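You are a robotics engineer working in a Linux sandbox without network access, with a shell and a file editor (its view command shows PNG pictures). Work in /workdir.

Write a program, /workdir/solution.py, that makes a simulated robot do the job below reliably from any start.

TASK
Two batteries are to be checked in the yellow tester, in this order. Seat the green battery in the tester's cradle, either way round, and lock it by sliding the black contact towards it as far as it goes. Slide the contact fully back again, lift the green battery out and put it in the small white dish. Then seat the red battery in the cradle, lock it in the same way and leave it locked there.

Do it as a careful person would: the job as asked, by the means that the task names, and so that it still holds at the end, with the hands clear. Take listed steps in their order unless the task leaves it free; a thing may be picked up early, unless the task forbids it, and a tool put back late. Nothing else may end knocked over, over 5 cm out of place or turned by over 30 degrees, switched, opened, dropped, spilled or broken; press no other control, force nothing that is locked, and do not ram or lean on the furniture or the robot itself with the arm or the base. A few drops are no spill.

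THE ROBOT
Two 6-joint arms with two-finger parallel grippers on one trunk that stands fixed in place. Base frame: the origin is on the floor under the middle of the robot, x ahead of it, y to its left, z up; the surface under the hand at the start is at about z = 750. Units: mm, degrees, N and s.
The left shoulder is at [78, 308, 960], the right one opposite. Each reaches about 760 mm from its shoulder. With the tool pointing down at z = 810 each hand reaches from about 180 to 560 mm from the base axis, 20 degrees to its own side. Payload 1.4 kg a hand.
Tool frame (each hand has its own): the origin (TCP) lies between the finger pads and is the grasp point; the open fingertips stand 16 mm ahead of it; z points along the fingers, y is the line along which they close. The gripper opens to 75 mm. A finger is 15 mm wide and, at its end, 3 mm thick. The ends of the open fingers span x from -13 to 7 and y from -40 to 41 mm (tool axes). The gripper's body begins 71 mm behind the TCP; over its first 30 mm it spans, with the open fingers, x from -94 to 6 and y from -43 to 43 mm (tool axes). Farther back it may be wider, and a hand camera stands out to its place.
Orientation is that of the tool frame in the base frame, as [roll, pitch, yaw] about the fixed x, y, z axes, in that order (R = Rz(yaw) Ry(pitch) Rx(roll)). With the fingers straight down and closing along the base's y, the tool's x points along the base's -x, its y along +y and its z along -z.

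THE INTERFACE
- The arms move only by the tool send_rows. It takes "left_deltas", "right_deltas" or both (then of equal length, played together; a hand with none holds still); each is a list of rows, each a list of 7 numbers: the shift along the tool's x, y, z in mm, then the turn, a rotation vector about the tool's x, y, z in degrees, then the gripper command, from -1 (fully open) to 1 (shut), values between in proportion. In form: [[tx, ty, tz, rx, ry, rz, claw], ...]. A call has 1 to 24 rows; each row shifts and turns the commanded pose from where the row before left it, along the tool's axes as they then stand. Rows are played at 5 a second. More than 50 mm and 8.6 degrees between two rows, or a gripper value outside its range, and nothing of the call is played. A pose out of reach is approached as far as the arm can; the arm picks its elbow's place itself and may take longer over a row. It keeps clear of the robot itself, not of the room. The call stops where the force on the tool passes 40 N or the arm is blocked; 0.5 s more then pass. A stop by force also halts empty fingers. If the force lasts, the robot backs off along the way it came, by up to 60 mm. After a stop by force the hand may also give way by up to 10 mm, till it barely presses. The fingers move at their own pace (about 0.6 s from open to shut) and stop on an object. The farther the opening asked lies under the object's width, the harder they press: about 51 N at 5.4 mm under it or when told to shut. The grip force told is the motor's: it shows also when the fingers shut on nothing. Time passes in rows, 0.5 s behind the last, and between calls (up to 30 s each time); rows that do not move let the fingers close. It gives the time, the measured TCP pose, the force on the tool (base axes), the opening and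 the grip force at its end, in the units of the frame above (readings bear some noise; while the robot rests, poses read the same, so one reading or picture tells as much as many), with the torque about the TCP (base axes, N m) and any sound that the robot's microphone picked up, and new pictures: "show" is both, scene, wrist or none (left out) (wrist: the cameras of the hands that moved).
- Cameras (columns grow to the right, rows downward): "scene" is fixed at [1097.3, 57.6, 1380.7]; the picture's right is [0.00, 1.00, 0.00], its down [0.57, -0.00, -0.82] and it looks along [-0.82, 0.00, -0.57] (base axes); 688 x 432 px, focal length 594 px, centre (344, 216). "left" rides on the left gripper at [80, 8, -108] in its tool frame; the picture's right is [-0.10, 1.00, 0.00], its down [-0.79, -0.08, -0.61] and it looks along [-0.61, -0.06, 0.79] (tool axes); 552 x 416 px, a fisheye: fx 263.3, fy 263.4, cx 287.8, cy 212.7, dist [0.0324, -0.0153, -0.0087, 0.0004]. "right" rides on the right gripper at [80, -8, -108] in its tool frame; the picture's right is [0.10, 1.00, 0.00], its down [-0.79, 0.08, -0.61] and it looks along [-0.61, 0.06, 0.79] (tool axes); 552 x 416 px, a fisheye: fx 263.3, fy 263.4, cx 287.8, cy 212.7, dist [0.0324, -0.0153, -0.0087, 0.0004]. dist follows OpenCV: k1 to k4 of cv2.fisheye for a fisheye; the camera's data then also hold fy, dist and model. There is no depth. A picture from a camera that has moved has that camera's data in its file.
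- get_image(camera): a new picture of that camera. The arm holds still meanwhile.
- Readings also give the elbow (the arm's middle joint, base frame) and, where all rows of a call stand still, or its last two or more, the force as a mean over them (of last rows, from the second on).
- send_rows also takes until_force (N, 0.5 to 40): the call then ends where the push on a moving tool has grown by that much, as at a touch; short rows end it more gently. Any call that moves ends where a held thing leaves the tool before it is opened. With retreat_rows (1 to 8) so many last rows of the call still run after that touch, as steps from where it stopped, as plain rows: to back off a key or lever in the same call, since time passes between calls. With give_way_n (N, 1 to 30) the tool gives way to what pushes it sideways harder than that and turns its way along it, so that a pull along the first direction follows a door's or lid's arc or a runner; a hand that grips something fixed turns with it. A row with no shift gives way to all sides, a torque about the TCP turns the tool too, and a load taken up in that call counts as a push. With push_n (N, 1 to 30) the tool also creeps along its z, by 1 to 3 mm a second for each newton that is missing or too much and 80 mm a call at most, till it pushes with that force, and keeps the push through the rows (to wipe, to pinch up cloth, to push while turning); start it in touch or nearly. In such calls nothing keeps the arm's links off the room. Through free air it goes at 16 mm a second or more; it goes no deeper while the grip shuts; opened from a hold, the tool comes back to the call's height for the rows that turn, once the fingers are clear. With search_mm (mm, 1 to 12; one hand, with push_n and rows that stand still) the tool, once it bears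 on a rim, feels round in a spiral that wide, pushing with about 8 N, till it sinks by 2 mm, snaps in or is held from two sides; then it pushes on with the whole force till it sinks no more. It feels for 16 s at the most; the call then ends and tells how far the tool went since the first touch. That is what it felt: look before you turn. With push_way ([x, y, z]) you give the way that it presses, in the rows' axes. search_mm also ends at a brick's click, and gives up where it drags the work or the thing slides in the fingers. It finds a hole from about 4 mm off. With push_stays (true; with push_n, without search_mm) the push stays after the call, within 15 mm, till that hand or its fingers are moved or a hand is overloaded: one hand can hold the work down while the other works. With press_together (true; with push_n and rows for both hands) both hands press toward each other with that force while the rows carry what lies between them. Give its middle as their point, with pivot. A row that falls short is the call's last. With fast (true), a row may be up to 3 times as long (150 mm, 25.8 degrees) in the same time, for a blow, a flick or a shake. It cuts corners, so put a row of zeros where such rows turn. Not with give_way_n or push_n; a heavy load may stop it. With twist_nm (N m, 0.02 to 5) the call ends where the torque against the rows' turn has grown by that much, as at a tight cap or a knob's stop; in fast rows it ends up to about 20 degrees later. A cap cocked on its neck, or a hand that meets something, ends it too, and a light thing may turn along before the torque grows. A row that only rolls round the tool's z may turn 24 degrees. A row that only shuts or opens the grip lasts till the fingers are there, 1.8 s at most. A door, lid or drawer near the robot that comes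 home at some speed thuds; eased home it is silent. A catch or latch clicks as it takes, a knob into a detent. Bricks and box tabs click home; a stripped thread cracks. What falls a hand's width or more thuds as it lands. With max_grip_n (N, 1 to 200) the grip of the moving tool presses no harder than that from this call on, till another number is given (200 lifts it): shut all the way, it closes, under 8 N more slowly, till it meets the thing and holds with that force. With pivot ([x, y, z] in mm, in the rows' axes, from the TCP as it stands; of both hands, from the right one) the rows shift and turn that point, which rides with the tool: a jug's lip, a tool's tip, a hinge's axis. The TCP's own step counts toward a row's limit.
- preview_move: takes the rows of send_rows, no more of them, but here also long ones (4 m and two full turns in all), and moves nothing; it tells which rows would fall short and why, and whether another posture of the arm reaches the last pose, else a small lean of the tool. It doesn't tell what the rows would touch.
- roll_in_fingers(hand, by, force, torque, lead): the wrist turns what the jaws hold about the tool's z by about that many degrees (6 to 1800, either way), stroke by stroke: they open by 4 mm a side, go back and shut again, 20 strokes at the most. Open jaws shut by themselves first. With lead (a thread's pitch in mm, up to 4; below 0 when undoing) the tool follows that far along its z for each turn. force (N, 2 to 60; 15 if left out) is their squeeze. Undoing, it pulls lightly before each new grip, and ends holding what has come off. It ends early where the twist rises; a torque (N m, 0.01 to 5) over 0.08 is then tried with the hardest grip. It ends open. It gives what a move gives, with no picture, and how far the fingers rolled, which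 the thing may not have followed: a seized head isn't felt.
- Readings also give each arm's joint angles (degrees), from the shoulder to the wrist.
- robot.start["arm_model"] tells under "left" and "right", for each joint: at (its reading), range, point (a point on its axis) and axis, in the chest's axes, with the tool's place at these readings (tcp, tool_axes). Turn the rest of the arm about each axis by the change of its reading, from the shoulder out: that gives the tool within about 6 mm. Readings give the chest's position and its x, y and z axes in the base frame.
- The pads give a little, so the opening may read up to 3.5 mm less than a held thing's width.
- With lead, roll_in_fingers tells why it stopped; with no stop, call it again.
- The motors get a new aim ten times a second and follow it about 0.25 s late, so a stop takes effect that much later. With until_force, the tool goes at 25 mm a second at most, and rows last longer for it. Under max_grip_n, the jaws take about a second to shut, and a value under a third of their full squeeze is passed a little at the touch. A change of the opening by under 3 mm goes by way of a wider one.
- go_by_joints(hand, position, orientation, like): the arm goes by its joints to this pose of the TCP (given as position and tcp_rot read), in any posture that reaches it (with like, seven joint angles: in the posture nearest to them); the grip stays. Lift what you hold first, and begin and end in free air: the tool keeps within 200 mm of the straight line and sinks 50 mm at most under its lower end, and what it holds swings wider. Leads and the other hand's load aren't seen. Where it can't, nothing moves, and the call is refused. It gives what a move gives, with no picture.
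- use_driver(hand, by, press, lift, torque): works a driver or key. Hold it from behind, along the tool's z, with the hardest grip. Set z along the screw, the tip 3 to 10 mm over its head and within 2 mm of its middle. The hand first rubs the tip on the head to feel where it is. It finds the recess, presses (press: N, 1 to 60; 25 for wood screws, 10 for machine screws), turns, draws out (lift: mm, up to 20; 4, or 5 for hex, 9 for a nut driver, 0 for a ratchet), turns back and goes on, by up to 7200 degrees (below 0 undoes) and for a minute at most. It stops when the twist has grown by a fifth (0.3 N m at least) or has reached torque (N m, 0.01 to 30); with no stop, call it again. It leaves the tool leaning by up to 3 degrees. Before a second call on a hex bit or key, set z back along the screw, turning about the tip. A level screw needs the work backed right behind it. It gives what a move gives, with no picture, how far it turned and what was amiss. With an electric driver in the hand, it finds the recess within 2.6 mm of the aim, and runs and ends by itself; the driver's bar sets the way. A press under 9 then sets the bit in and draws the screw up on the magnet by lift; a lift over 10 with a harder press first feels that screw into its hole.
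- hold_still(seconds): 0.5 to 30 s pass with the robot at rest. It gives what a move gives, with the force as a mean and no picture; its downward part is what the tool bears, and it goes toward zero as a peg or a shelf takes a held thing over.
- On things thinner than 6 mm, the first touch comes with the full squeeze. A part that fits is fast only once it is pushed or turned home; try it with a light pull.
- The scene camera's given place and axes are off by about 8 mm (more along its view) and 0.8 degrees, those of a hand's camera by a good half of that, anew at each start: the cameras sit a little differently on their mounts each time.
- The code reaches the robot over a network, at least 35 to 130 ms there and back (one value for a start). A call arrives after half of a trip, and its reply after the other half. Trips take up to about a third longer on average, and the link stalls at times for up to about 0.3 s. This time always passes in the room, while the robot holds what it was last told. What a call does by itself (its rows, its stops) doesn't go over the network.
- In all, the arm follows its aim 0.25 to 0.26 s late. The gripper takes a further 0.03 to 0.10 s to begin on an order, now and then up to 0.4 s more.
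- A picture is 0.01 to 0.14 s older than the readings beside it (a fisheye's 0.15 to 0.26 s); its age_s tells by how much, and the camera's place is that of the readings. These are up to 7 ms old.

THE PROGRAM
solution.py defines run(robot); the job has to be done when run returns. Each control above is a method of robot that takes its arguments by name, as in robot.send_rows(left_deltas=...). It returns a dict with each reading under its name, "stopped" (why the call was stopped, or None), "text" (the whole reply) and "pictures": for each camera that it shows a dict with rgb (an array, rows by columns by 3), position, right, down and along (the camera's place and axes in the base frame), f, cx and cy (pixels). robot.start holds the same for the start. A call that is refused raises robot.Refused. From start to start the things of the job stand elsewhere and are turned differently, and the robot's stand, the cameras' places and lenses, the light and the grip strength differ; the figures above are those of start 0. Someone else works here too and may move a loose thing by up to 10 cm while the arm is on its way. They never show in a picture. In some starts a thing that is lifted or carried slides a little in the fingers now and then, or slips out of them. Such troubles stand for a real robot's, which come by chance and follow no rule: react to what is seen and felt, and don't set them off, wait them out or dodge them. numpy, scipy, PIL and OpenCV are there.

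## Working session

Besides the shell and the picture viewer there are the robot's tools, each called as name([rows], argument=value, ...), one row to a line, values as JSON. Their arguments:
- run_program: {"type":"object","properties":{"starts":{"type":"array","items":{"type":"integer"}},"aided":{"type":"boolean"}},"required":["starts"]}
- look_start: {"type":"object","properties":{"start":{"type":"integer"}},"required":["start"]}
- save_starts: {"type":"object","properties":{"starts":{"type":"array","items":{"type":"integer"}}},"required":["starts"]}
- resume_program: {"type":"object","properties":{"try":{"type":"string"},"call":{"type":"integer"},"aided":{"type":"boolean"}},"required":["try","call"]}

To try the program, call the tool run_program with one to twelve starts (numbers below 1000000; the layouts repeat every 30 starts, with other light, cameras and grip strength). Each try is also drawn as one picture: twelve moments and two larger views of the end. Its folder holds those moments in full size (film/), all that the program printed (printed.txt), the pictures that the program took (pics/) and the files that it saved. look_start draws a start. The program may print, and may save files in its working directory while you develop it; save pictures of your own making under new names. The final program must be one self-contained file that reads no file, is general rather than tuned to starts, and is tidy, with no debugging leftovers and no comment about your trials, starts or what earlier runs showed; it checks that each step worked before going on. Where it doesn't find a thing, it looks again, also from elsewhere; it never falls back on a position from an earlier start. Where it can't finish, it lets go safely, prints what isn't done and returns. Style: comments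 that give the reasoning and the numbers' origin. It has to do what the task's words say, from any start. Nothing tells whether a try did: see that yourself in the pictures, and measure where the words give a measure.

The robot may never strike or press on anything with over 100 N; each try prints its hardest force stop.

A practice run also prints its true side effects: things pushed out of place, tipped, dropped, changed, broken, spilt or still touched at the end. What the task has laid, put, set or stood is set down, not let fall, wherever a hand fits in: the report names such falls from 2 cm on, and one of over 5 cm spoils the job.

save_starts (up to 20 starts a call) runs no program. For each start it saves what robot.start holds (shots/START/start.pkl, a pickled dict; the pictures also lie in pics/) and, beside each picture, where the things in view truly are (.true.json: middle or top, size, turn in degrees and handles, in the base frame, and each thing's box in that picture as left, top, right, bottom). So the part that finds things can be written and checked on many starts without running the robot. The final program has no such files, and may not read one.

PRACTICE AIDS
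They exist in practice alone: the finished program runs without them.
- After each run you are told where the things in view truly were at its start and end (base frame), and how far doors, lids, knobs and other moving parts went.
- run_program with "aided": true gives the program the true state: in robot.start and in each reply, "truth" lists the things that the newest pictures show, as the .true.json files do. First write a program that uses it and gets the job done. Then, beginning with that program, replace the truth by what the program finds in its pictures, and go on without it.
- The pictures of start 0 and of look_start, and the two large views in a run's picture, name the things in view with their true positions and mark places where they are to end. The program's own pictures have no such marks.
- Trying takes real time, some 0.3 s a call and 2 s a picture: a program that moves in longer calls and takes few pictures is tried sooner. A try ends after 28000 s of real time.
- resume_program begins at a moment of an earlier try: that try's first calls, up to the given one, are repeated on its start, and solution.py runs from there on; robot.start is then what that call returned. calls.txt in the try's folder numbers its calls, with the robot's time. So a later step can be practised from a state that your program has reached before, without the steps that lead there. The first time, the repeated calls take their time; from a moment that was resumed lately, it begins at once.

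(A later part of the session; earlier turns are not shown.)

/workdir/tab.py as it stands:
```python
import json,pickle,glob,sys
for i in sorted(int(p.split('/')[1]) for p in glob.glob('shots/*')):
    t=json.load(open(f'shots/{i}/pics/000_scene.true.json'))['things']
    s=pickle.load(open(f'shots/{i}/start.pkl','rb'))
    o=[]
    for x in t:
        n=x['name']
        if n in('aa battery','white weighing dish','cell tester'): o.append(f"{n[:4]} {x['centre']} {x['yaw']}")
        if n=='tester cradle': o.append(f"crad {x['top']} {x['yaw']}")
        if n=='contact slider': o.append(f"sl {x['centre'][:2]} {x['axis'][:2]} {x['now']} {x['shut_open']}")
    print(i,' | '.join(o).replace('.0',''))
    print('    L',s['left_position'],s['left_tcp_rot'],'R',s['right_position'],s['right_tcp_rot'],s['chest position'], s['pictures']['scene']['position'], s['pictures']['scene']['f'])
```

View /workdir/pics/m2.png

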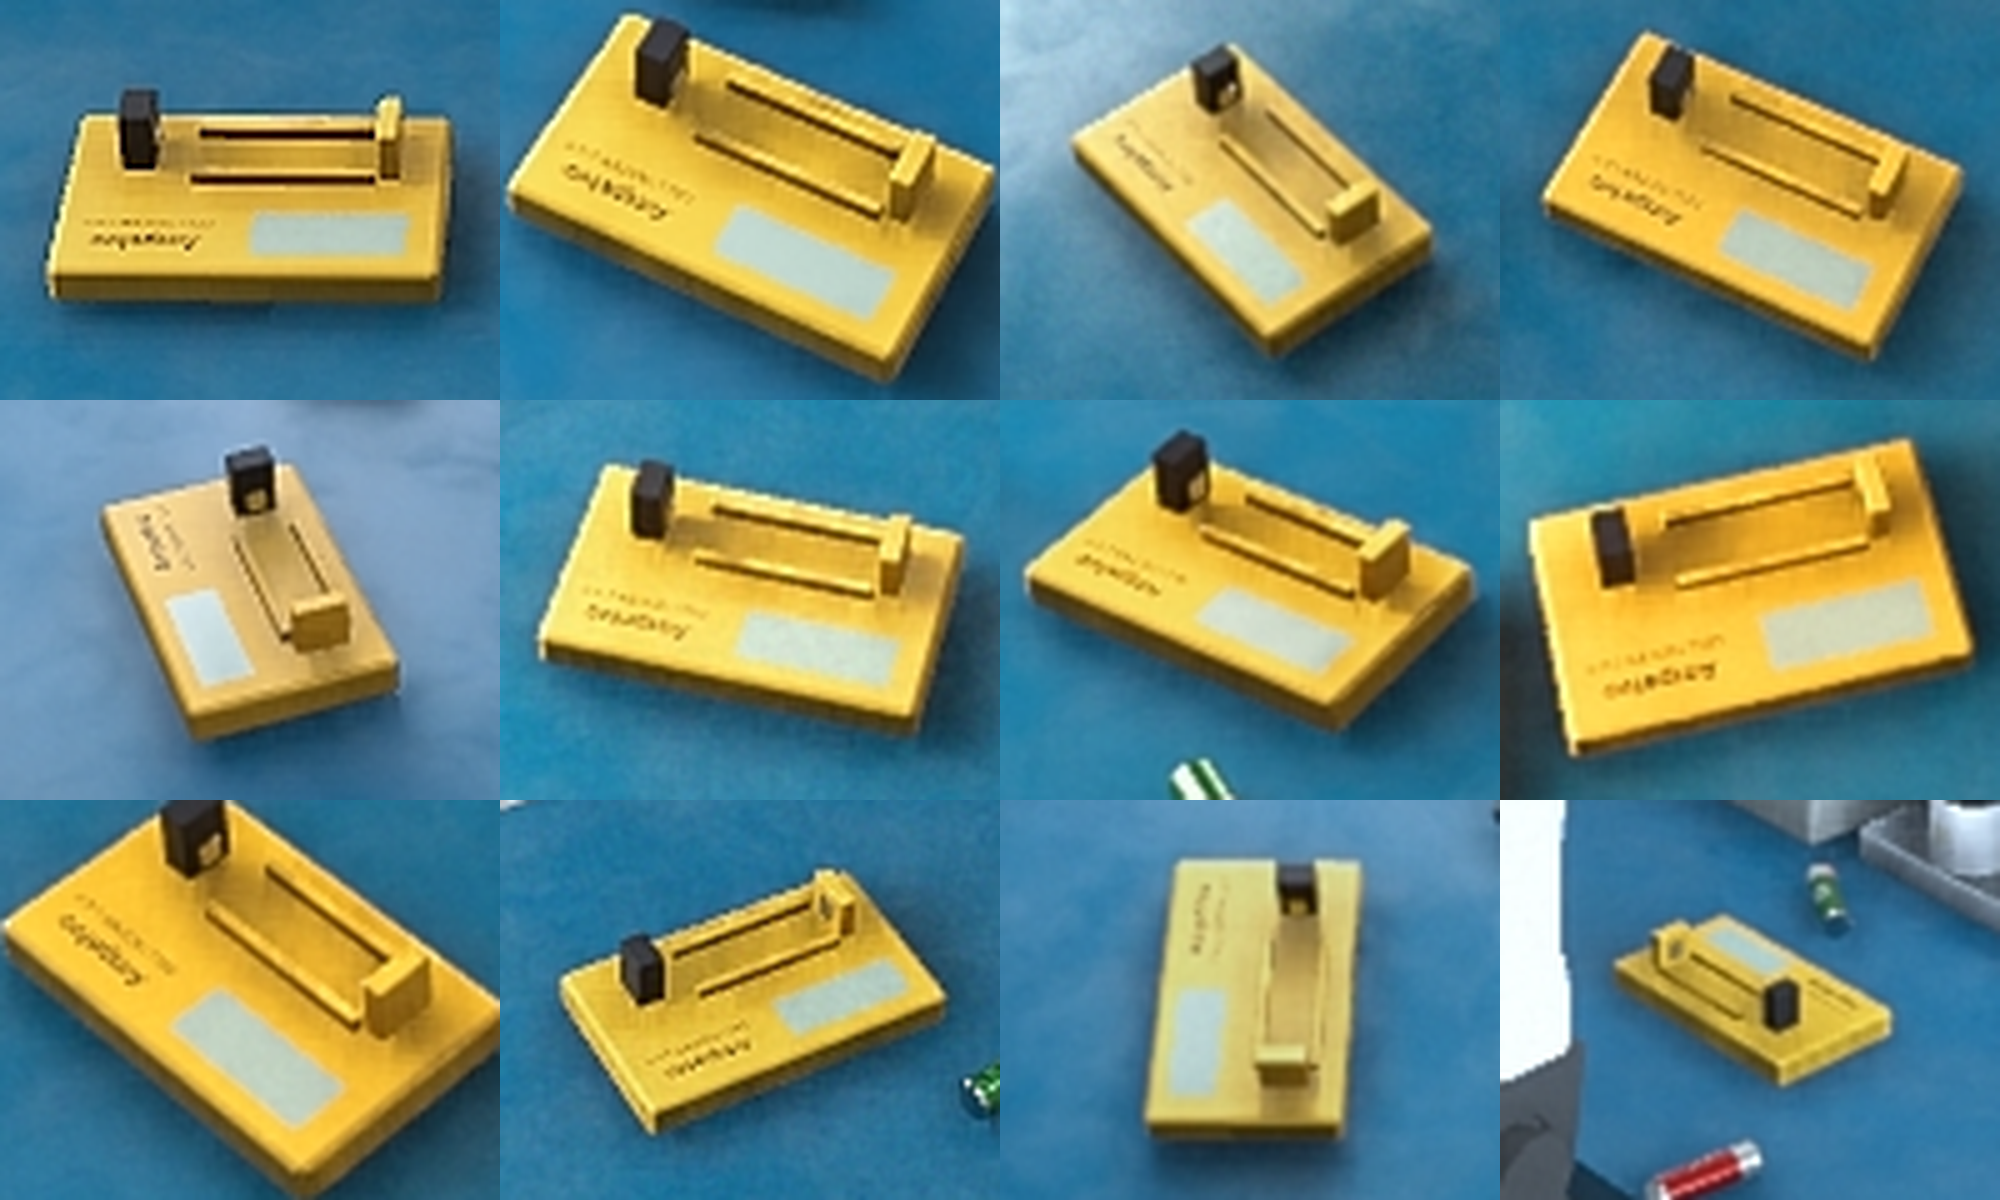

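View /workdir/pics/m3.png

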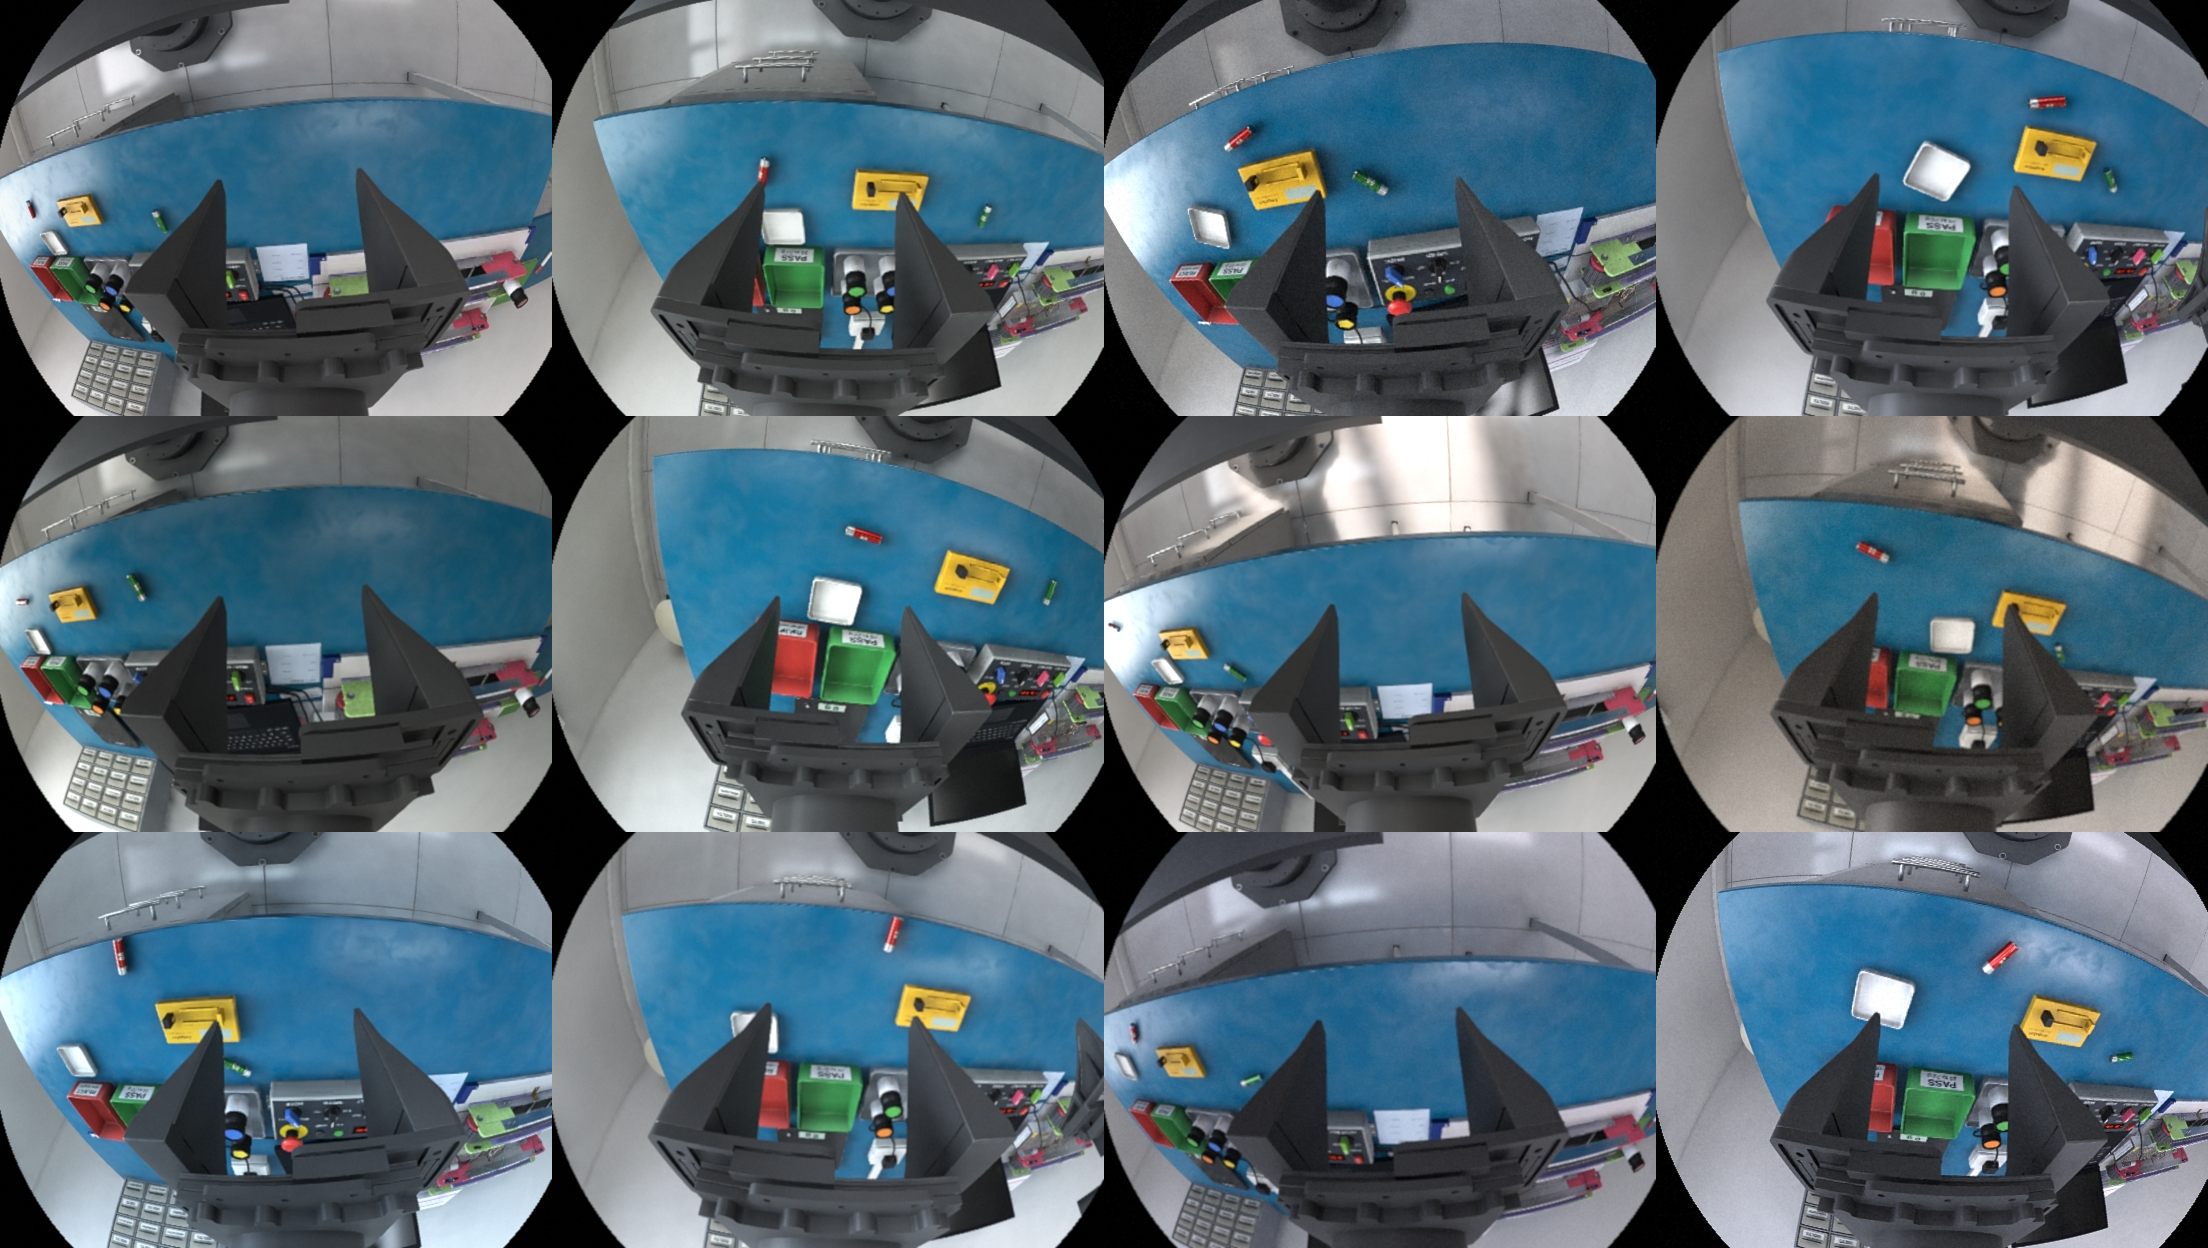

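```bash
mkdir -p /workdir/dev; cd /workdir; cat > dev/kin.py <<'E'
import numpy as np
from scipy.spatial.transform import Rotation as Rot
def rv(v): return Rot.from_rotvec(v).as_matrix()
class Kin:
    def __init__(s,start,hand):
        m=start['arm_model'][hand]
        s.idx=[i for i,a in enumerate(m['axis']) if np.linalg.norm(a)>.5]
        s.at=np.radians(m['at'])[s.idx]; s.rng=np.radians(m['range'])[s.idx]
        C=np.array(start['chest axes']).T; c=np.array(start['chest position'])
        s.pt=np.array(m['point'])[s.idx]@C.T+c; s.ax=np.array(m['axis'])[s.idx]@C.T
        s.ax/=np.linalg.norm(s.ax,axis=1)[:,None]
        s.tcp=C@m['tcp']+c; s.R=Rot.from_matrix(C@np.array(m['tool_axes']).T).as_matrix()
    def fk(s,q):
        R=np.eye(3);t=np.zeros(3);P=[];A=[]
        for p,a,d in zip(s.pt,s.ax,q-s.at):
            P.append(R@p+t);A.append(R@a)
            Q=rv(a*d); t=R@(p-Q@p)+t; R=R@Q
        p=R@s.tcp+t; P=np.array(P);A=np.array(A)
        J=np.vstack([np.cross(A,p-P).T,A.T])
        return p,R@s.R,J
    def ik(s,p,R,q=None):
        q=s.at.copy() if q is None else q.copy()
        for i in range(60):
            a,B,J=s.fk(q)
            e=np.r_[p-a,200*Rot.from_matrix(R@B.T).as_rotvec()]
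            if np.linalg.norm(e)<.1: return q
            J[3:]*=200
            d=np.linalg.solve(J.T@J+25*np.eye(6),J.T@e)
            q+=d*min(1,.4/np.abs(d).max())
            q[2]=np.clip(q[2],*s.rng[2])
        return None
def tool(yaw,pitch=0,roll=0):
    # yaw: direction of tool x ; pitch>0: fingers point away from the camera side
    x=np.array([np.cos(np.radians(yaw)),np.sin(np.radians(yaw)),0]);z=np.array([0,0,-1.]);y=np.cross(z,x)
    return rv(x*np.radians(roll))@rv(-y*np.radians(pitch))@np.c_[x,y,z]
E
cat > dev/reach.py <<'E'
import pickle,sys; sys.path.insert(0,'dev')
from kin import *
s=pickle.load(open('shots/0/start.pkl','rb'))
np.set_printoptions(precision=0,suppress=True)
print(tool(-90,20)*100)
k=Kin(s,'right')
for x in (371,421,471):
  for y in (-47,3,53):
    for pitch in (0,10,15,20,25):
        q=k.ik(np.array([x,y,785.]),tool(-90,pitch))
        print(x,y,pitch,None if q is None else np.degrees(q))
E
python3 dev/reach.py
```

```text
[[   0. -100.   -0.]
 [ -94.   -0.   34.]
 [ -34.    0.  -94.]]
371 -47 0 [ 44.  46.  87.  48.  90. -46.]
371 -47 10 [ 41.  40.  96.  38.  82. -49.]
371 -47 15 [ 39.  37. 101.  33.  78. -50.]
371 -47 20 [ 37.  35. 105.  28.  74. -51.]
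371 -47 25 [ 36.  33. 109.  23.  70. -52.]
371 3 0 [ 48.  53.  72.  55.  90. -42.]
371 3 10 [ 46.  46.  84.  42.  83. -44.]
371 3 15 [ 44.  43.  90.  36.  79. -45.]
371 3 20 [ 43.  41.  95.  31.  75. -45.]
371 3 25 [ 41.  38. 100.  25.  71. -46.]
371 53 0 [ 52.  64.  51.  65.  90. -38.]
371 53 10 [ 50.  54.  69.  49.  84. -40.]
371 53 15 [ 49.  50.  76.  42.  80. -40.]
371 53 20 [ 47.  47.  83.  35.  77. -41.]
371 53 25 [ 46.  45.  89.  28.  73. -41.]
421 -47 0 [ 39.  54.  71.  55.  90. -51.]
421 -47 10 [ 37.  47.  82.  45.  82. -53.]
421 -47 15 [ 35.  45.  87.  40.  78. -54.]
421 -47 20 [ 33.  43.  91.  35.  73. -55.]
421 -47 25 [ 32.  41.  95.  30.  69. -56.]
421 3 0 [ 44.  63.  54.  64.  90. -46.]
421 3 10 [ 41.  54.  69.  50.  83. -48.]
421 3 15 [ 40.  51.  75.  44.  79. -49.]
421 3 20 [ 39.  48.  81.  38.  74. -50.]
421 3 25 [ 37.  46.  86.  33.  70. -50.]
421 53 0 None
421 53 10 [ 46.  64.  50.  59.  83. -44.]
421 53 15 [ 44.  59.  59.  51.  79. -45.]
421 53 20 [ 43.  56.  67.  43.  76. -45.]
421 53 25 [ 42.  52.  74.  37.  72. -45.]
471 -47 0 [ 36.  65.  49.  66.  90. -54.]
471 -47 10 [ 33.  57.  63.  54.  82. -57.]
471 -47 15 [ 32.  54.  69.  49.  77. -58.]
471 -47 20 [ 30.  52.  74.  44.  73. -58.]
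471 -47 25 [ 28.  50.  78.  39.  68. -59.]
471 3 0 None
471 3 10 [ 38.  66.  46.  62.  82. -52.]
471 3 15 [ 36.  62.  54.  55.  78. -53.]
471 3 20 [ 35.  58.  62.  48.  74. -53.]
471 3 25 [ 34.  55.  68.  42.  69. -54.]
471 53 0 None
471 53 10 None
471 53 15 [ 41.  77.  25.  68.  79. -48.]
471 53 20 [ 39.  68.  43.  56.  75. -49.]
471 53 25 [ 38.  63.  53.  48.  71. -49.]
```

save_starts(starts=[20,21,22,23,24,25,26,27,28,29,30,31,32,33,34,35,36,37,38,39])

```text
shots/20: start.pkl, pics/000_scene.true.json, pics/000_right.true.json, pics/000_left.true.json
shots/21: start.pkl, pics/000_scene.true.json, pics/000_right.true.json, pics/000_left.true.json
shots/22: start.pkl, pics/000_scene.true.json, pics/000_right.true.json, pics/000_left.true.json
shots/23: start.pkl, pics/000_scene.true.json, pics/000_right.true.json, pics/000_left.true.json
shots/24: start.pkl, pics/000_scene.true.json, pics/000_right.true.json, pics/000_left.true.json
shots/25: start.pkl, pics/000_scene.true.json, pics/000_right.true.json, pics/000_left.true.json
shots/26: start.pkl, pics/000_scene.true.json, pics/000_right.true.json, pics/000_left.true.json
shots/27: start.pkl, pics/000_scene.true.json, pics/000_right.true.json, pics/000_left.true.json
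shots/28: start.pkl, pics/000_scene.true.json, pics/000_right.true.json, pics/000_left.true.json
shots/29: start.pkl, pics/000_scene.true.json, pics/000_right.true.json, pics/000_left.true.json
shots/30: start.pkl, pics/000_scene.true.json, pics/000_right.true.json, pics/000_left.true.json
shots/31: start.pkl, pics/000_scene.true.json, pics/000_right.true.json, pics/000_left.true.json
shots/32: start.pkl, pics/000_scene.true.json, pics/000_right.true.json, pics/000_left.true.json
shots/33: start.pkl, pics/000_scene.true.json, pics/000_right.true.json, pics/000_left.true.json
shots/34: start.pkl, pics/000_scene.true.json, pics/000_right.true.json, pics/000_left.true.json
shots/35: start.pkl, pics/000_scene.true.json, pics/000_right.true.json, pics/000_left.true.json
shots/36: start.pkl, pics/000_scene.true.json, pics/000_right.true.json, pics/000_left.true.json
shots/37: start.pkl, pics/000_scene.true.json, pics/000_right.true.json, pics/000_left.true.json
shots/38: start.pkl, pics/000_scene.true.json, pics/000_right.true.json, pics/000_left.true.json
shots/39: start.pkl, pics/000_scene.true.json, pics/000_right.true.json, pics/000_left.true.json
```

```bash
cd /workdir; python3 tab.py | grep -v "^    L" | tail -20 | sed 's/sl \[[^|]*|//; s/cell.*-90//'; python3 -c "
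from PIL import Image
im=Image.new('RGB',(516*4,324*5))
for k,i in enumerate(range(10,30)):
    im.paste(Image.open(f'shots/{i}/pics/000_scene.png').resize((516,324)),(516*(k%4),324*(k//4)))
im.save('pics/m1.png')
"
```

```text
20 aa b [499, 208, 757] -168 | crad [421, 53, 764] -90 |  whit [492, -225, 757] 164 | aa b [415, -81, 757] 1 | 
21 aa b [362, 142, 757] 155 | crad [371, 3, 764] -90 |  whit [318, -183, 757] -112 | aa b [329, -265, 757] 15 | 
22 aa b [417, 242, 757] 104 | crad [371, 53, 764] -90 |  whit [423, -205, 757] -172 | aa b [274, -28, 757] 32 | 
23 aa b [365, 242, 757] 81 | crad [371, 3, 764] -90 |  whit [419, -227, 757] -131 | aa b [302, -173, 757] -1 | 
24 aa b [474, 241, 757] -155 | crad [421, 53, 764] -90 |  whit [486, -216, 757] 94 | aa b [322, -104, 757] 69 | 
25 aa b [533, 93, 757] 16 | crad [471, -47, 764] -90 |  whit [525, -235, 757] 32 | aa b [415, -297, 757] 13 | 
26 aa b [410, 265, 757] -127 | crad [421, 3, 764] -90 |  whit [493, -252, 757] -38 | aa b [336, -99, 757] 99 | 
27 aa b [420, 229, 757] 90 | crad [421, 3, 764] -90 |  whit [481, -169, 757] 16 | aa b [358, -82, 757] -84 | 
28 aa b [395, 69, 757] 87 | crad [421, -47, 764] -90 |  whit [508, -245, 757] 79 | aa b [355, -306, 757] 98 | 
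29 aa b [469, 98, 757] -22 | crad [371, 3, 764] -90 |  whit [455, -150, 757] -90 | aa b [371, -152, 757] 172 | 
30 aa b [479, 154, 757] 3 | crad [421, -47, 764] -90 |  whit [518, -225, 757] -176 | aa b [408, -248, 757] -12 | 
31 aa b [411, 70, 757] -134 | crad [371, -47, 764] -90 |  whit [438, -221, 757] 68 | aa b [311, -90, 757] 108 | 
32 aa b [370, 178, 757] -170 | crad [371, 3, 764] -90 |  whit [468, -212, 757] 87 | aa b [352, -188, 757] 82 | 
33 aa b [512, 101, 757] 38 | crad [421, 3, 764] -90 |  whit [510, -121, 757] 9 | aa b [371, -267, 757] -111 | 
34 aa b [524, -7, 757] -124 | crad [421, -47, 764] -90 |  whit [508, -338, 757] 91 | aa b [326, -144, 757] 174 | 
35 aa b [480, 168, 757] 109 | crad [421, 3, 764] -90 |  whit [445, -260, 757] 81 | aa b [359, -123, 757] 148 | 
36 aa b [497, 221, 757] -29 | crad [421, 3, 764] -90 |  whit [420, -251, 757] -11 | aa b [373, -140, 757] 156 | 
37 aa b [470, 60, 757] -118 | crad [371, 3, 764] -90 |  whit [417, -160, 757] 2 | aa b [348, -200, 757] 110 | 
38 aa b [465, 216, 757] -176 | crad [421, 3, 764] -90 |  whit [448, -115, 757] -98 | aa b [322, -154, 757] -35 | 
39 aa b [319, 44, 757] -148 | crad [371, -47, 764] -90 |  whit [402, -246, 757] -96 | aa b [292, -165, 757] -25 | 
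```

View /workdir/pics/m1.png

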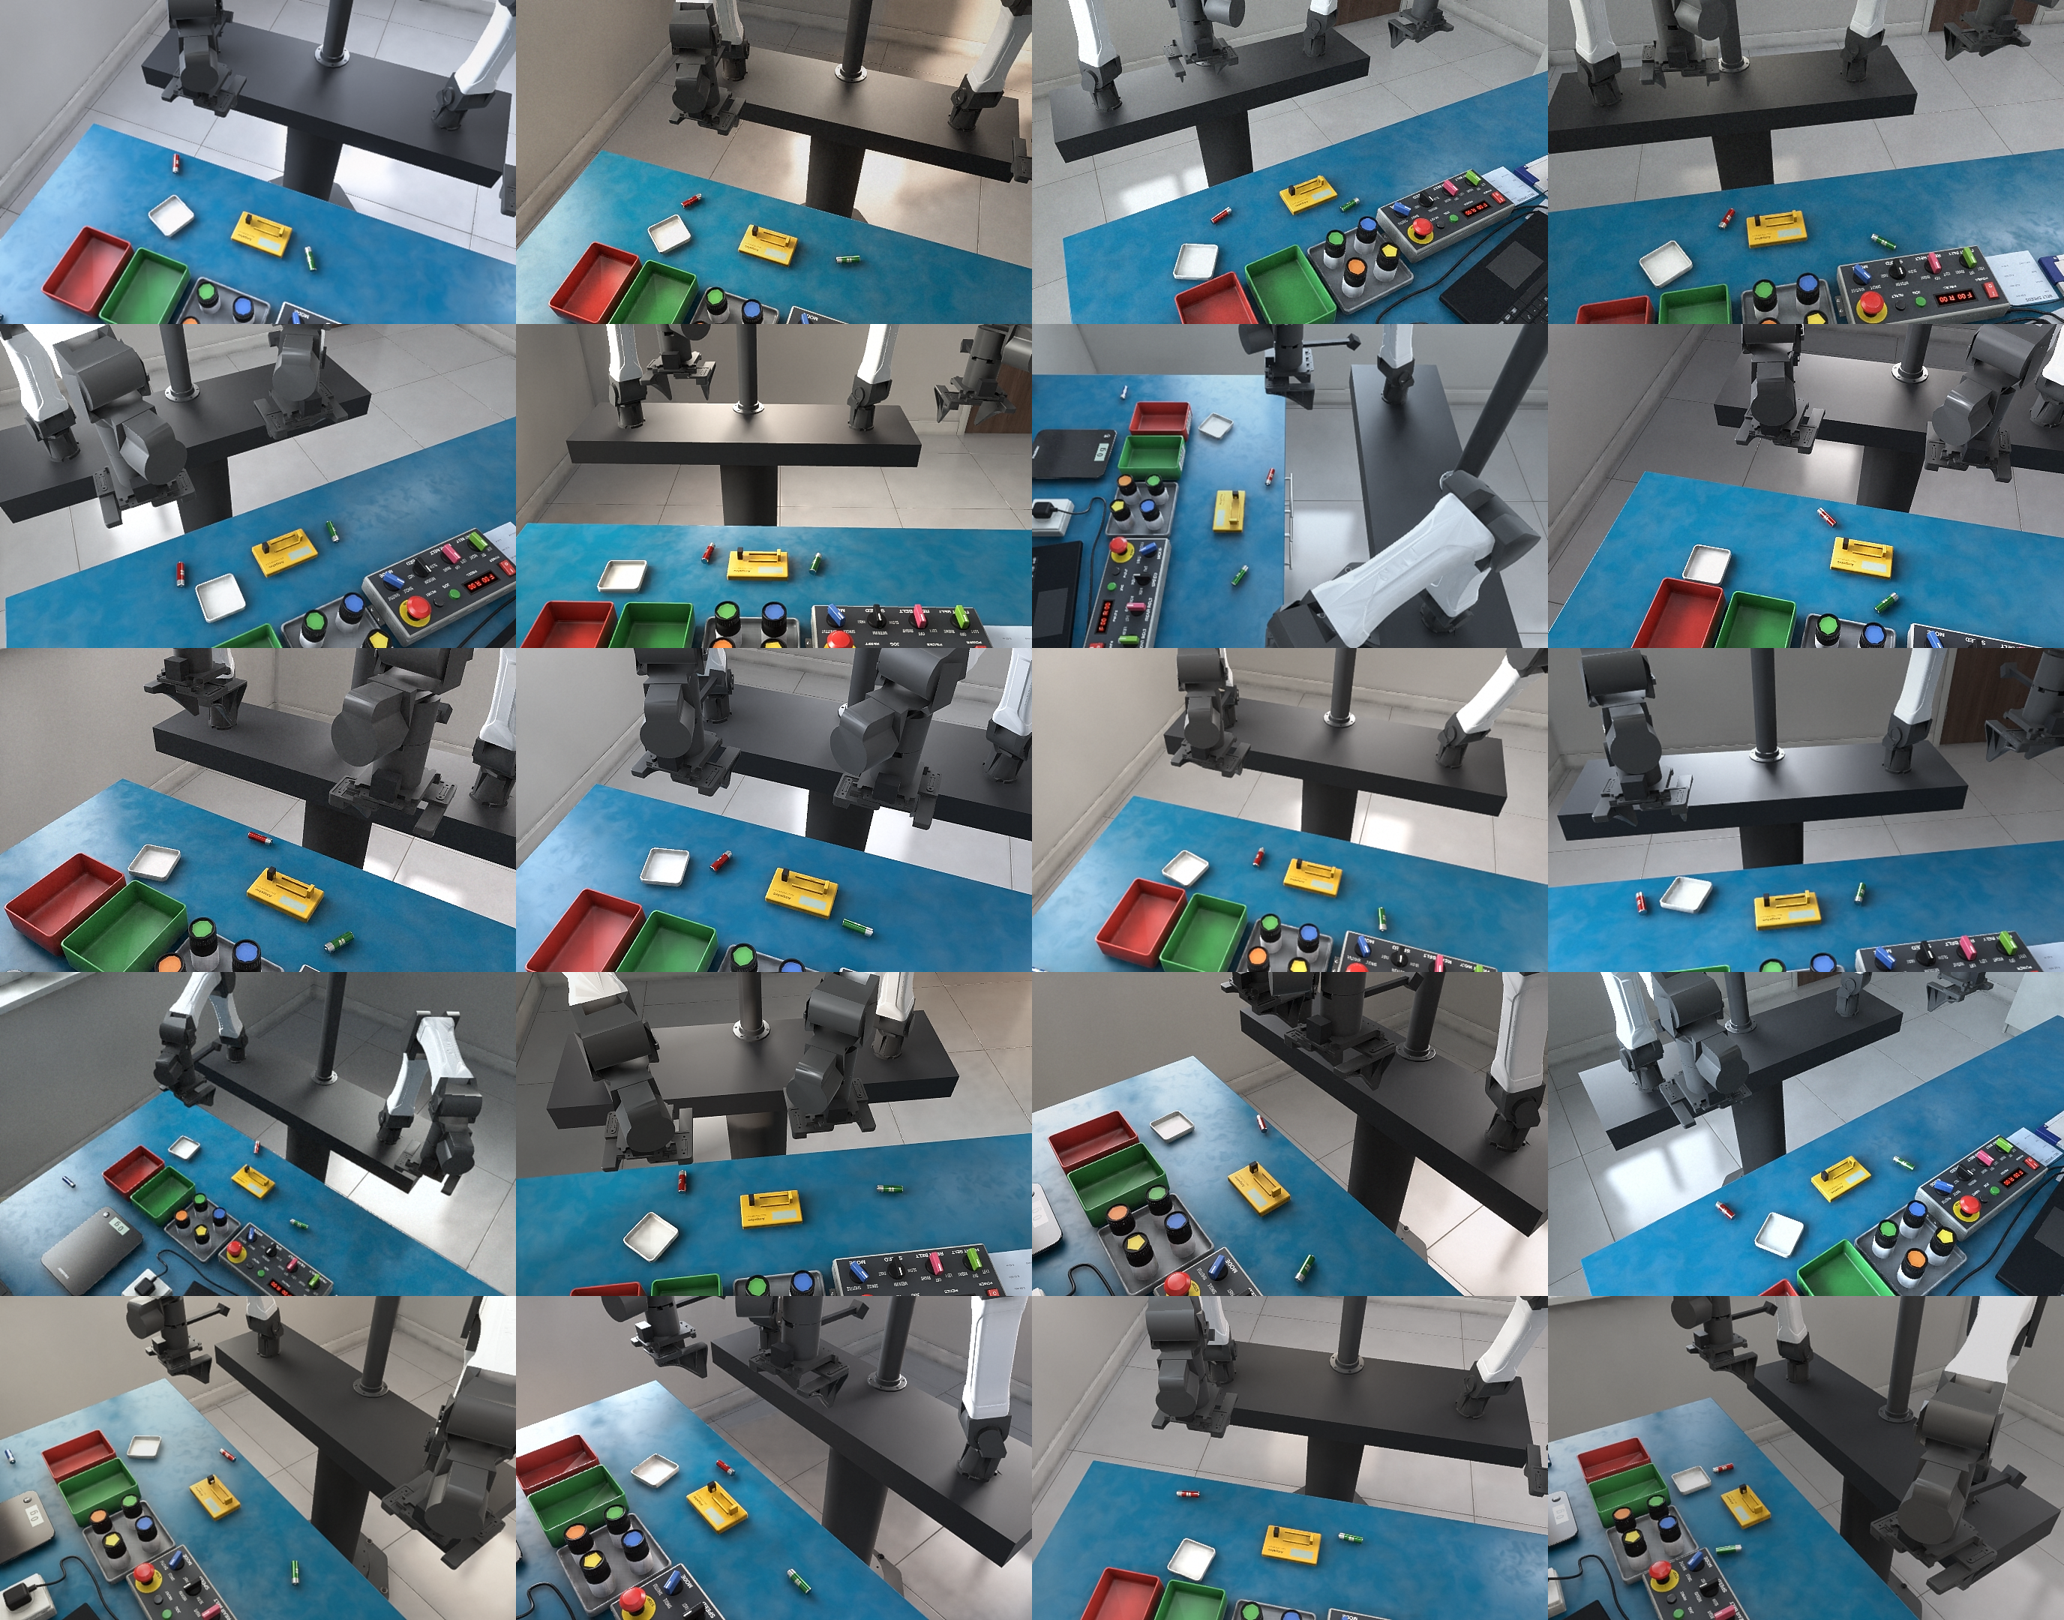

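```bash
cd /workdir; cat > dev/common.py <<'E'
import pickle
class Log:
    def __init__(s,robot):
        s.r=robot; s.start=robot.start; s.Refused=robot.Refused; s.log=[('start',{},robot.start)]
    def __getattr__(s,n):
        f=getattr(s.r,n)
        def g(**k):
            o=f(**k); s.log.append((n,k,o)); return o
        return g
    def save(s): pickle.dump(s.log,open('log.pkl','wb'))
class A:
    def __init__(s,robot,hand):
        s.r=robot;s.h=hand;s.read(robot.start);s.cp=s.p.copy();s.cR=s.R.copy();s.g=-1
    def read(s,o):
        s.o=o;s.p=np.array(o[s.h+'_position']);s.R=Rot.from_euler('xyz',o[s.h+'_tcp_rot'],degrees=True).as_matrix()
    def go(s,p=None,R=None,w=None,step=30,pad=0,tag='',**k):
        p=s.cp if p is None else np.array(p,float);R=s.cR if R is None else R
        if w is not None: s.g=1-2*w/75
        r=Rot.from_matrix(s.cR.T@R).as_rotvec()
        n=int(max(1,np.ceil(np.linalg.norm(p-s.cp)/step),np.ceil(np.degrees(np.linalg.norm(r))/7)))
        rows=[[*map(float,(s.cR@rv(r*i/n)).T@(p-s.cp)/n),*map(float,np.degrees(r/n)),s.g] for i in range(n)]+[[0]*6+[s.g]]*pad
        while rows:
            o=s.r.send_rows(**{s.h+'_deltas':rows[:24]},**k);rows=rows[24:]
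        s.cp,s.cR=p.copy(),R;s.read(o)
        print(tag,s.h,'t',o['time_s'],'cmd',s.cp.round(1),'err',(s.p-s.cp).round(1),'rot',np.degrees(Rot.from_matrix(s.R@R.T).as_rotvec()).round(1),'F',o[s.h+'_force'],'w',o[s.h+'_gripper_width'],o[s.h+'_gripper_force'],o['stopped'])
        return o
E
cat > dev/e1.py <<'E'
def run(robot):
    robot=Log(robot)
    try: body(robot)
    finally: robot.save()
def body(robot):
    r=A(robot,'right');l=A(robot,'left')
    for i in range(3): o=r.go(tag='zero')
    print(o['text']); print(o.keys())
    r.go([421,-47,880],tool(-90,0),pad=2,tag='above')
    o=robot.get_image(camera='right'); print(o['text'],o.keys())
    for i in range(2): r.go(tag='zero')
    for w in (50,30,15,0):
        r.go(w=w,pad=4,tag='w'); robot.get_image(camera='right')
    r.go(w=75,pad=3)
    for d in ([1,0,0],[-1,0,0],[0,1,0],[0,-1,0],[0,0,-1],[0,0,1]):
        for i in range(6): r.go(r.cp+2*np.array(d),tag=str(d))
    for p,R in [([421,-47,820],tool(-90,0)),([421,-47,820],tool(-90,20)),([421,-77,820],tool(-90,20)),([441,-10,820],tool(-90,0)),([440,-50,820],tool(180,0)),([470,-50,820],tool(180,0)),([470,-70,820],tool(-135,0)),([470,-20,820],tool(135,0)),([421,-47,850],tool(180,-20))]:
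        r.go(p,R,pad=2,tag='view');robot.get_image(camera='right')
    r.go([400,-200,900],tool(180,0))
    for p,R in [([421,-47,860],tool(90,20)),([421,-47,820],tool(90,20)),([421,-67,820],tool(90,10)),([479,154,800],tool(180,0)),([479,154,780],tool(180,0)),([400,100,900],tool(180,0))]:
        l.go(p,R,pad=2,tag='view');robot.get_image(camera='left')
    r.go([400,-100,900],tool(-90,45),pad=2);robot.get_image(camera='right');robot.get_image(camera='scene')
E
cat dev/kin.py dev/common.py dev/e1.py > solution.py
```

```text
(no output)
```

run_program(starts=[0], aided=true)

```text
start 0: the program ran to its end; ended at 86 s after 86 calls; force stops 0; side effects: none; picture: runs/003_start0/film.png
truly, at the start (base frame, mm): aa battery middle [479.0, 154.0, 757.0], turned 3.0 degrees; tester cradle top [421.0, -47.0, 764.0], turned -90.0 degrees; contact slider middle [421.0, -86.0, 775.0], slid to 0.0 (shut 0.0, open 16.0); white weighing dish middle [518.0, -225.0, 757.0], turned -176.0 degrees; aa battery middle [408.0, -248.0, 757.0], turned -12.0 degrees; cell tester middle [435.0, -50.0, 765.0], turned -90.0 degrees; green-spot cap middle [611.0, -89.0, 821.0], turned -40.0 degrees; blue-spot cap middle [611.0, -17.0, 821.0], turned -90.0 degrees; green-topped cylinder middle [611.0, -89.0, 789.0], turned -40.0 degrees; front belt selector middle [596.0, 278.0, 802.0], turned to 0.0 degrees (shut -45.0, open 45.0); blue-topped cylinder middle [611.0, -17.0, 789.0], turned -90.0 degrees; speed table note middle [619.0, 379.0, 751.0], its own corners [[567.0, 429.0, 750.0], [567.0, 329.0, 750.0], [672.0, 329.0, 750.0], [672.0, 429.0, 750.0]], 100% lying open; pass bin middle [645.0, -205.0, 775.0], turned -90.0 degrees; rear belt selector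 middle [596.0, 212.0, 802.0], turned to 0.0 degrees (shut -45.0, open 45.0); orange-spot cap middle [679.0, -89.0, 821.0], turned 60.0 degrees; mode dial middle [596.0, 81.0, 802.0], turned to 0.0 degrees (shut 0.0, open 60.0)
truly, at the end (base frame, mm): aa battery middle [478.0, 177.0, 757.0], turned 3.0 degrees; tester cradle top [421.0, -47.0, 764.0], turned -90.0 degrees; contact slider middle [421.0, -86.0, 775.0], slid to 0.0 (shut 0.0, open 16.0); white weighing dish middle [518.0, -225.0, 757.0], turned -176.0 degrees; aa battery middle [408.0, -248.0, 757.0], turned -12.0 degrees; cell tester middle [435.0, -50.0, 765.0], turned -90.0 degrees; speed dial middle [596.0, 146.0, 802.0], turned to 90.0 degrees (shut 0.0, open 180.0); mode dial middle [596.0, 81.0, 802.0], turned to 0.0 degrees (shut 0.0, open 60.0); rear belt selector middle [596.0, 212.0, 802.0], turned to 0.0 degrees (shut -45.0, open 45.0); green-spot cap middle [611.0, -89.0, 821.0], turned -40.0 degrees; blue-spot cap middle [611.0, -17.0, 821.0], turned -90.0 degrees; green-topped cylinder middle [611.0, -89.0, 789.0], turned -40.0 degrees; blue-topped cylinder middle [611.0, -17.0, 789.0], turned -90.0 degrees; front belt selector middle [596.0, 278.0, 802.0], turned to 0.0 degrees (shut -45.0, open 45.0); emergency stop button middle [658.0, 79.0, 819.0], slid to 0.0 (shut 0.0, open 6.0); reset button middle [659.0, 130.0, 794.0], slid to -0.0 (shut 0.0, open 3.0)
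truly, parts that move: contact slider slides from 0 (shut) to 16 (open) mm: 0 at the start, 0 to 0 on the way, 0 at the end; front belt selector turns from -45 (shut) to 45 (open) degrees: 0 at the start, 0 to 0 on the way, 0 at the end; rear belt selector turns from -45 (shut) to 45 (open) degrees: 0 at the start, 0 to 0 on the way, 0 at the end; mode dial turns from 0 (shut) to 60 (open) degrees: 0 at the start, 0 to 0 on the way, 0 at the end; speed dial turns from 0 (shut) to 180 (open) degrees: 90 at the start, 90 to 90 on the way, 90 at the end; emergency stop button slides from 0 (shut) to 6 (open) mm: 0 at the start, 0 to 0 on the way, 0 at the end; jog button slides from 0 (shut) to 3 (open) mm: -0 at the start, -0 to -0 on the way, -0 at the end; reset button slides from 0 (shut) to 3 (open) mm: -0 at the start, -0 to -0 on the way, -0 at the end
 [6.1, 5.1, 0.2] w 75.0 0.0 None
[0, 0, 1] right t 43.8 cmd [421. -47. 874.] err [-2.7 -0.2 -8.4] rot [-0.6  0.7  0.1] F [3.4, 3.7, -1.4] w 75.0 0.1 None
[0, 0, 1] right t 44.5 cmd [421. -47. 876.] err [-2.4  0.2 -7.5] rot [-0.6  0.7  0.1] F [-0.6, -0.6, -3.2] w 75.0 0.1 None
[0, 0, 1] right t 45.3 cmd [421. -47. 878.] err [-2.   0.1 -8.2] rot [-0.6  0.7  0.1] F [-0.8, -0.1, -1.2] w 75.0 0.1 None
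[0, 0, 1] right t 46.1 cmd [421. -47. 880.] err [-1.3  0.8 -6.9] rot [-0.5  0.6  0.1] F [3.2, 3.7, -1.7] w 75.0 0.1 None
view right t 47.5 cmd [421. -47. 820.] err [2.2 2.7 6.5] rot [ 0.6 -0.7  0.1] F [-0.6, 0.7, 1.8] w 75.0 0.0 None
view right t 49.2 cmd [421. -47. 820.] err [-0.5 -0.3 -4.7] rot [-0.7  0.6  0. ] F [4.0, 2.1, -0.6] w 75.0 0.0 None
view right t 50.5 cmd [421. -77. 820.] err [-0.9 -1.2 -4.1] rot [-0.9  0.6 -0.1] F [4.2, 3.9, 0.1] w 75.0 0.1 None
view right t 52.2 cmd [441. -10. 820.] err [2.6 1.2 5.6] rot [ 0.9 -0.4  0.2] F [-3.4, -3.4, 0.5] w 75.0 0.1 None
view right t 55.9 cmd [440. -50. 820.] err [-3.  -0.8 -6.3] rot [-0.5  0.8  0.5] F [3.0, 2.2, -1.3] w 75.0 0.0 None
view right t 57.1 cmd [470. -50. 820.] err [2.3 3.8 9. ] rot [ 0.6 -1.   0. ] F [3.0, 2.0, 2.0] w 75.0 0.0 None
view right t 59.6 cmd [470. -70. 820.] err [-1.  -3.3 -7.5] rot [-0.6  0.9 -0.6] F [-2.3, -1.0, -0.9] w 75.0 0.1 None
view right t 63.3 cmd [470. -20. 820.] err [-1.7 -1.4 -7.4] rot [-0.4  0.8  0.4] F [6.3, 3.4, -1.1] w 75.0 0.0 None
view right t 65.0 cmd [421. -47. 850.] err [ 21.6  12.8 -15.8] rot [ -3.8 -10.2 -22. ] F [1.5, 0.3, -0.1] w 75.0 0.1 None
 right t 66.9 cmd [ 400. -200.  900.] err [-45.1  33.2 -20.5] rot [ -3.9  -8.4 -22.2] F [2.3, 1.7, -0.4] w 75.0 0.0 None
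view left t 71.5 cmd [421. -47. 860.] err [3.8 3.6 6.7] rot [-0.2 -0.5  0.8] F [-4.1, 6.0, 0.4] w 75.0 0.0 None
view left t 73.0 cmd [421. -47. 820.] err [ 3.8 -0.5  7.2] rot [-0.4 -0.7  0.4] F [1.0, 0.3, 1.5] w 75.0 0.0 None
view left t 74.0 cmd [421. -67. 820.] err [ 1.5 14.   4.5] rot [-7.6 -0.3 -0.1] F [0.5, -0.5, 0.5] w 75.0 0.0 None
view left t 77.7 cmd [479. 154. 800.] err [  0.2   9.  -23.4] rot [-7.7 -0.3 -0.8] F [-6.2, 1.8, 0.7] w 75.0 0.0 None
view left t 79.0 cmd [479. 154. 780.] err [  0.6   7.7 -10.3] rot [-7.6 -0.4 -0.6] F [-4.0, 0.4, 5.0] w 74.8 0.0 None
view left t 81.3 cmd [400. 100. 900.] err [  1.6  22.8 -25.4] rot [-7.5  0.4 -0.5] F [5.5, -1.2, 0.0] w 75.0 0.2 None
 right t 85.4 cmd [ 400. -100.  900.] err [ -4.7  29.6 -15.4] rot [ -3.2  -9.8 -22.3] F [0.1, -0.2, 1.2] w 75.0 0.1 None
```

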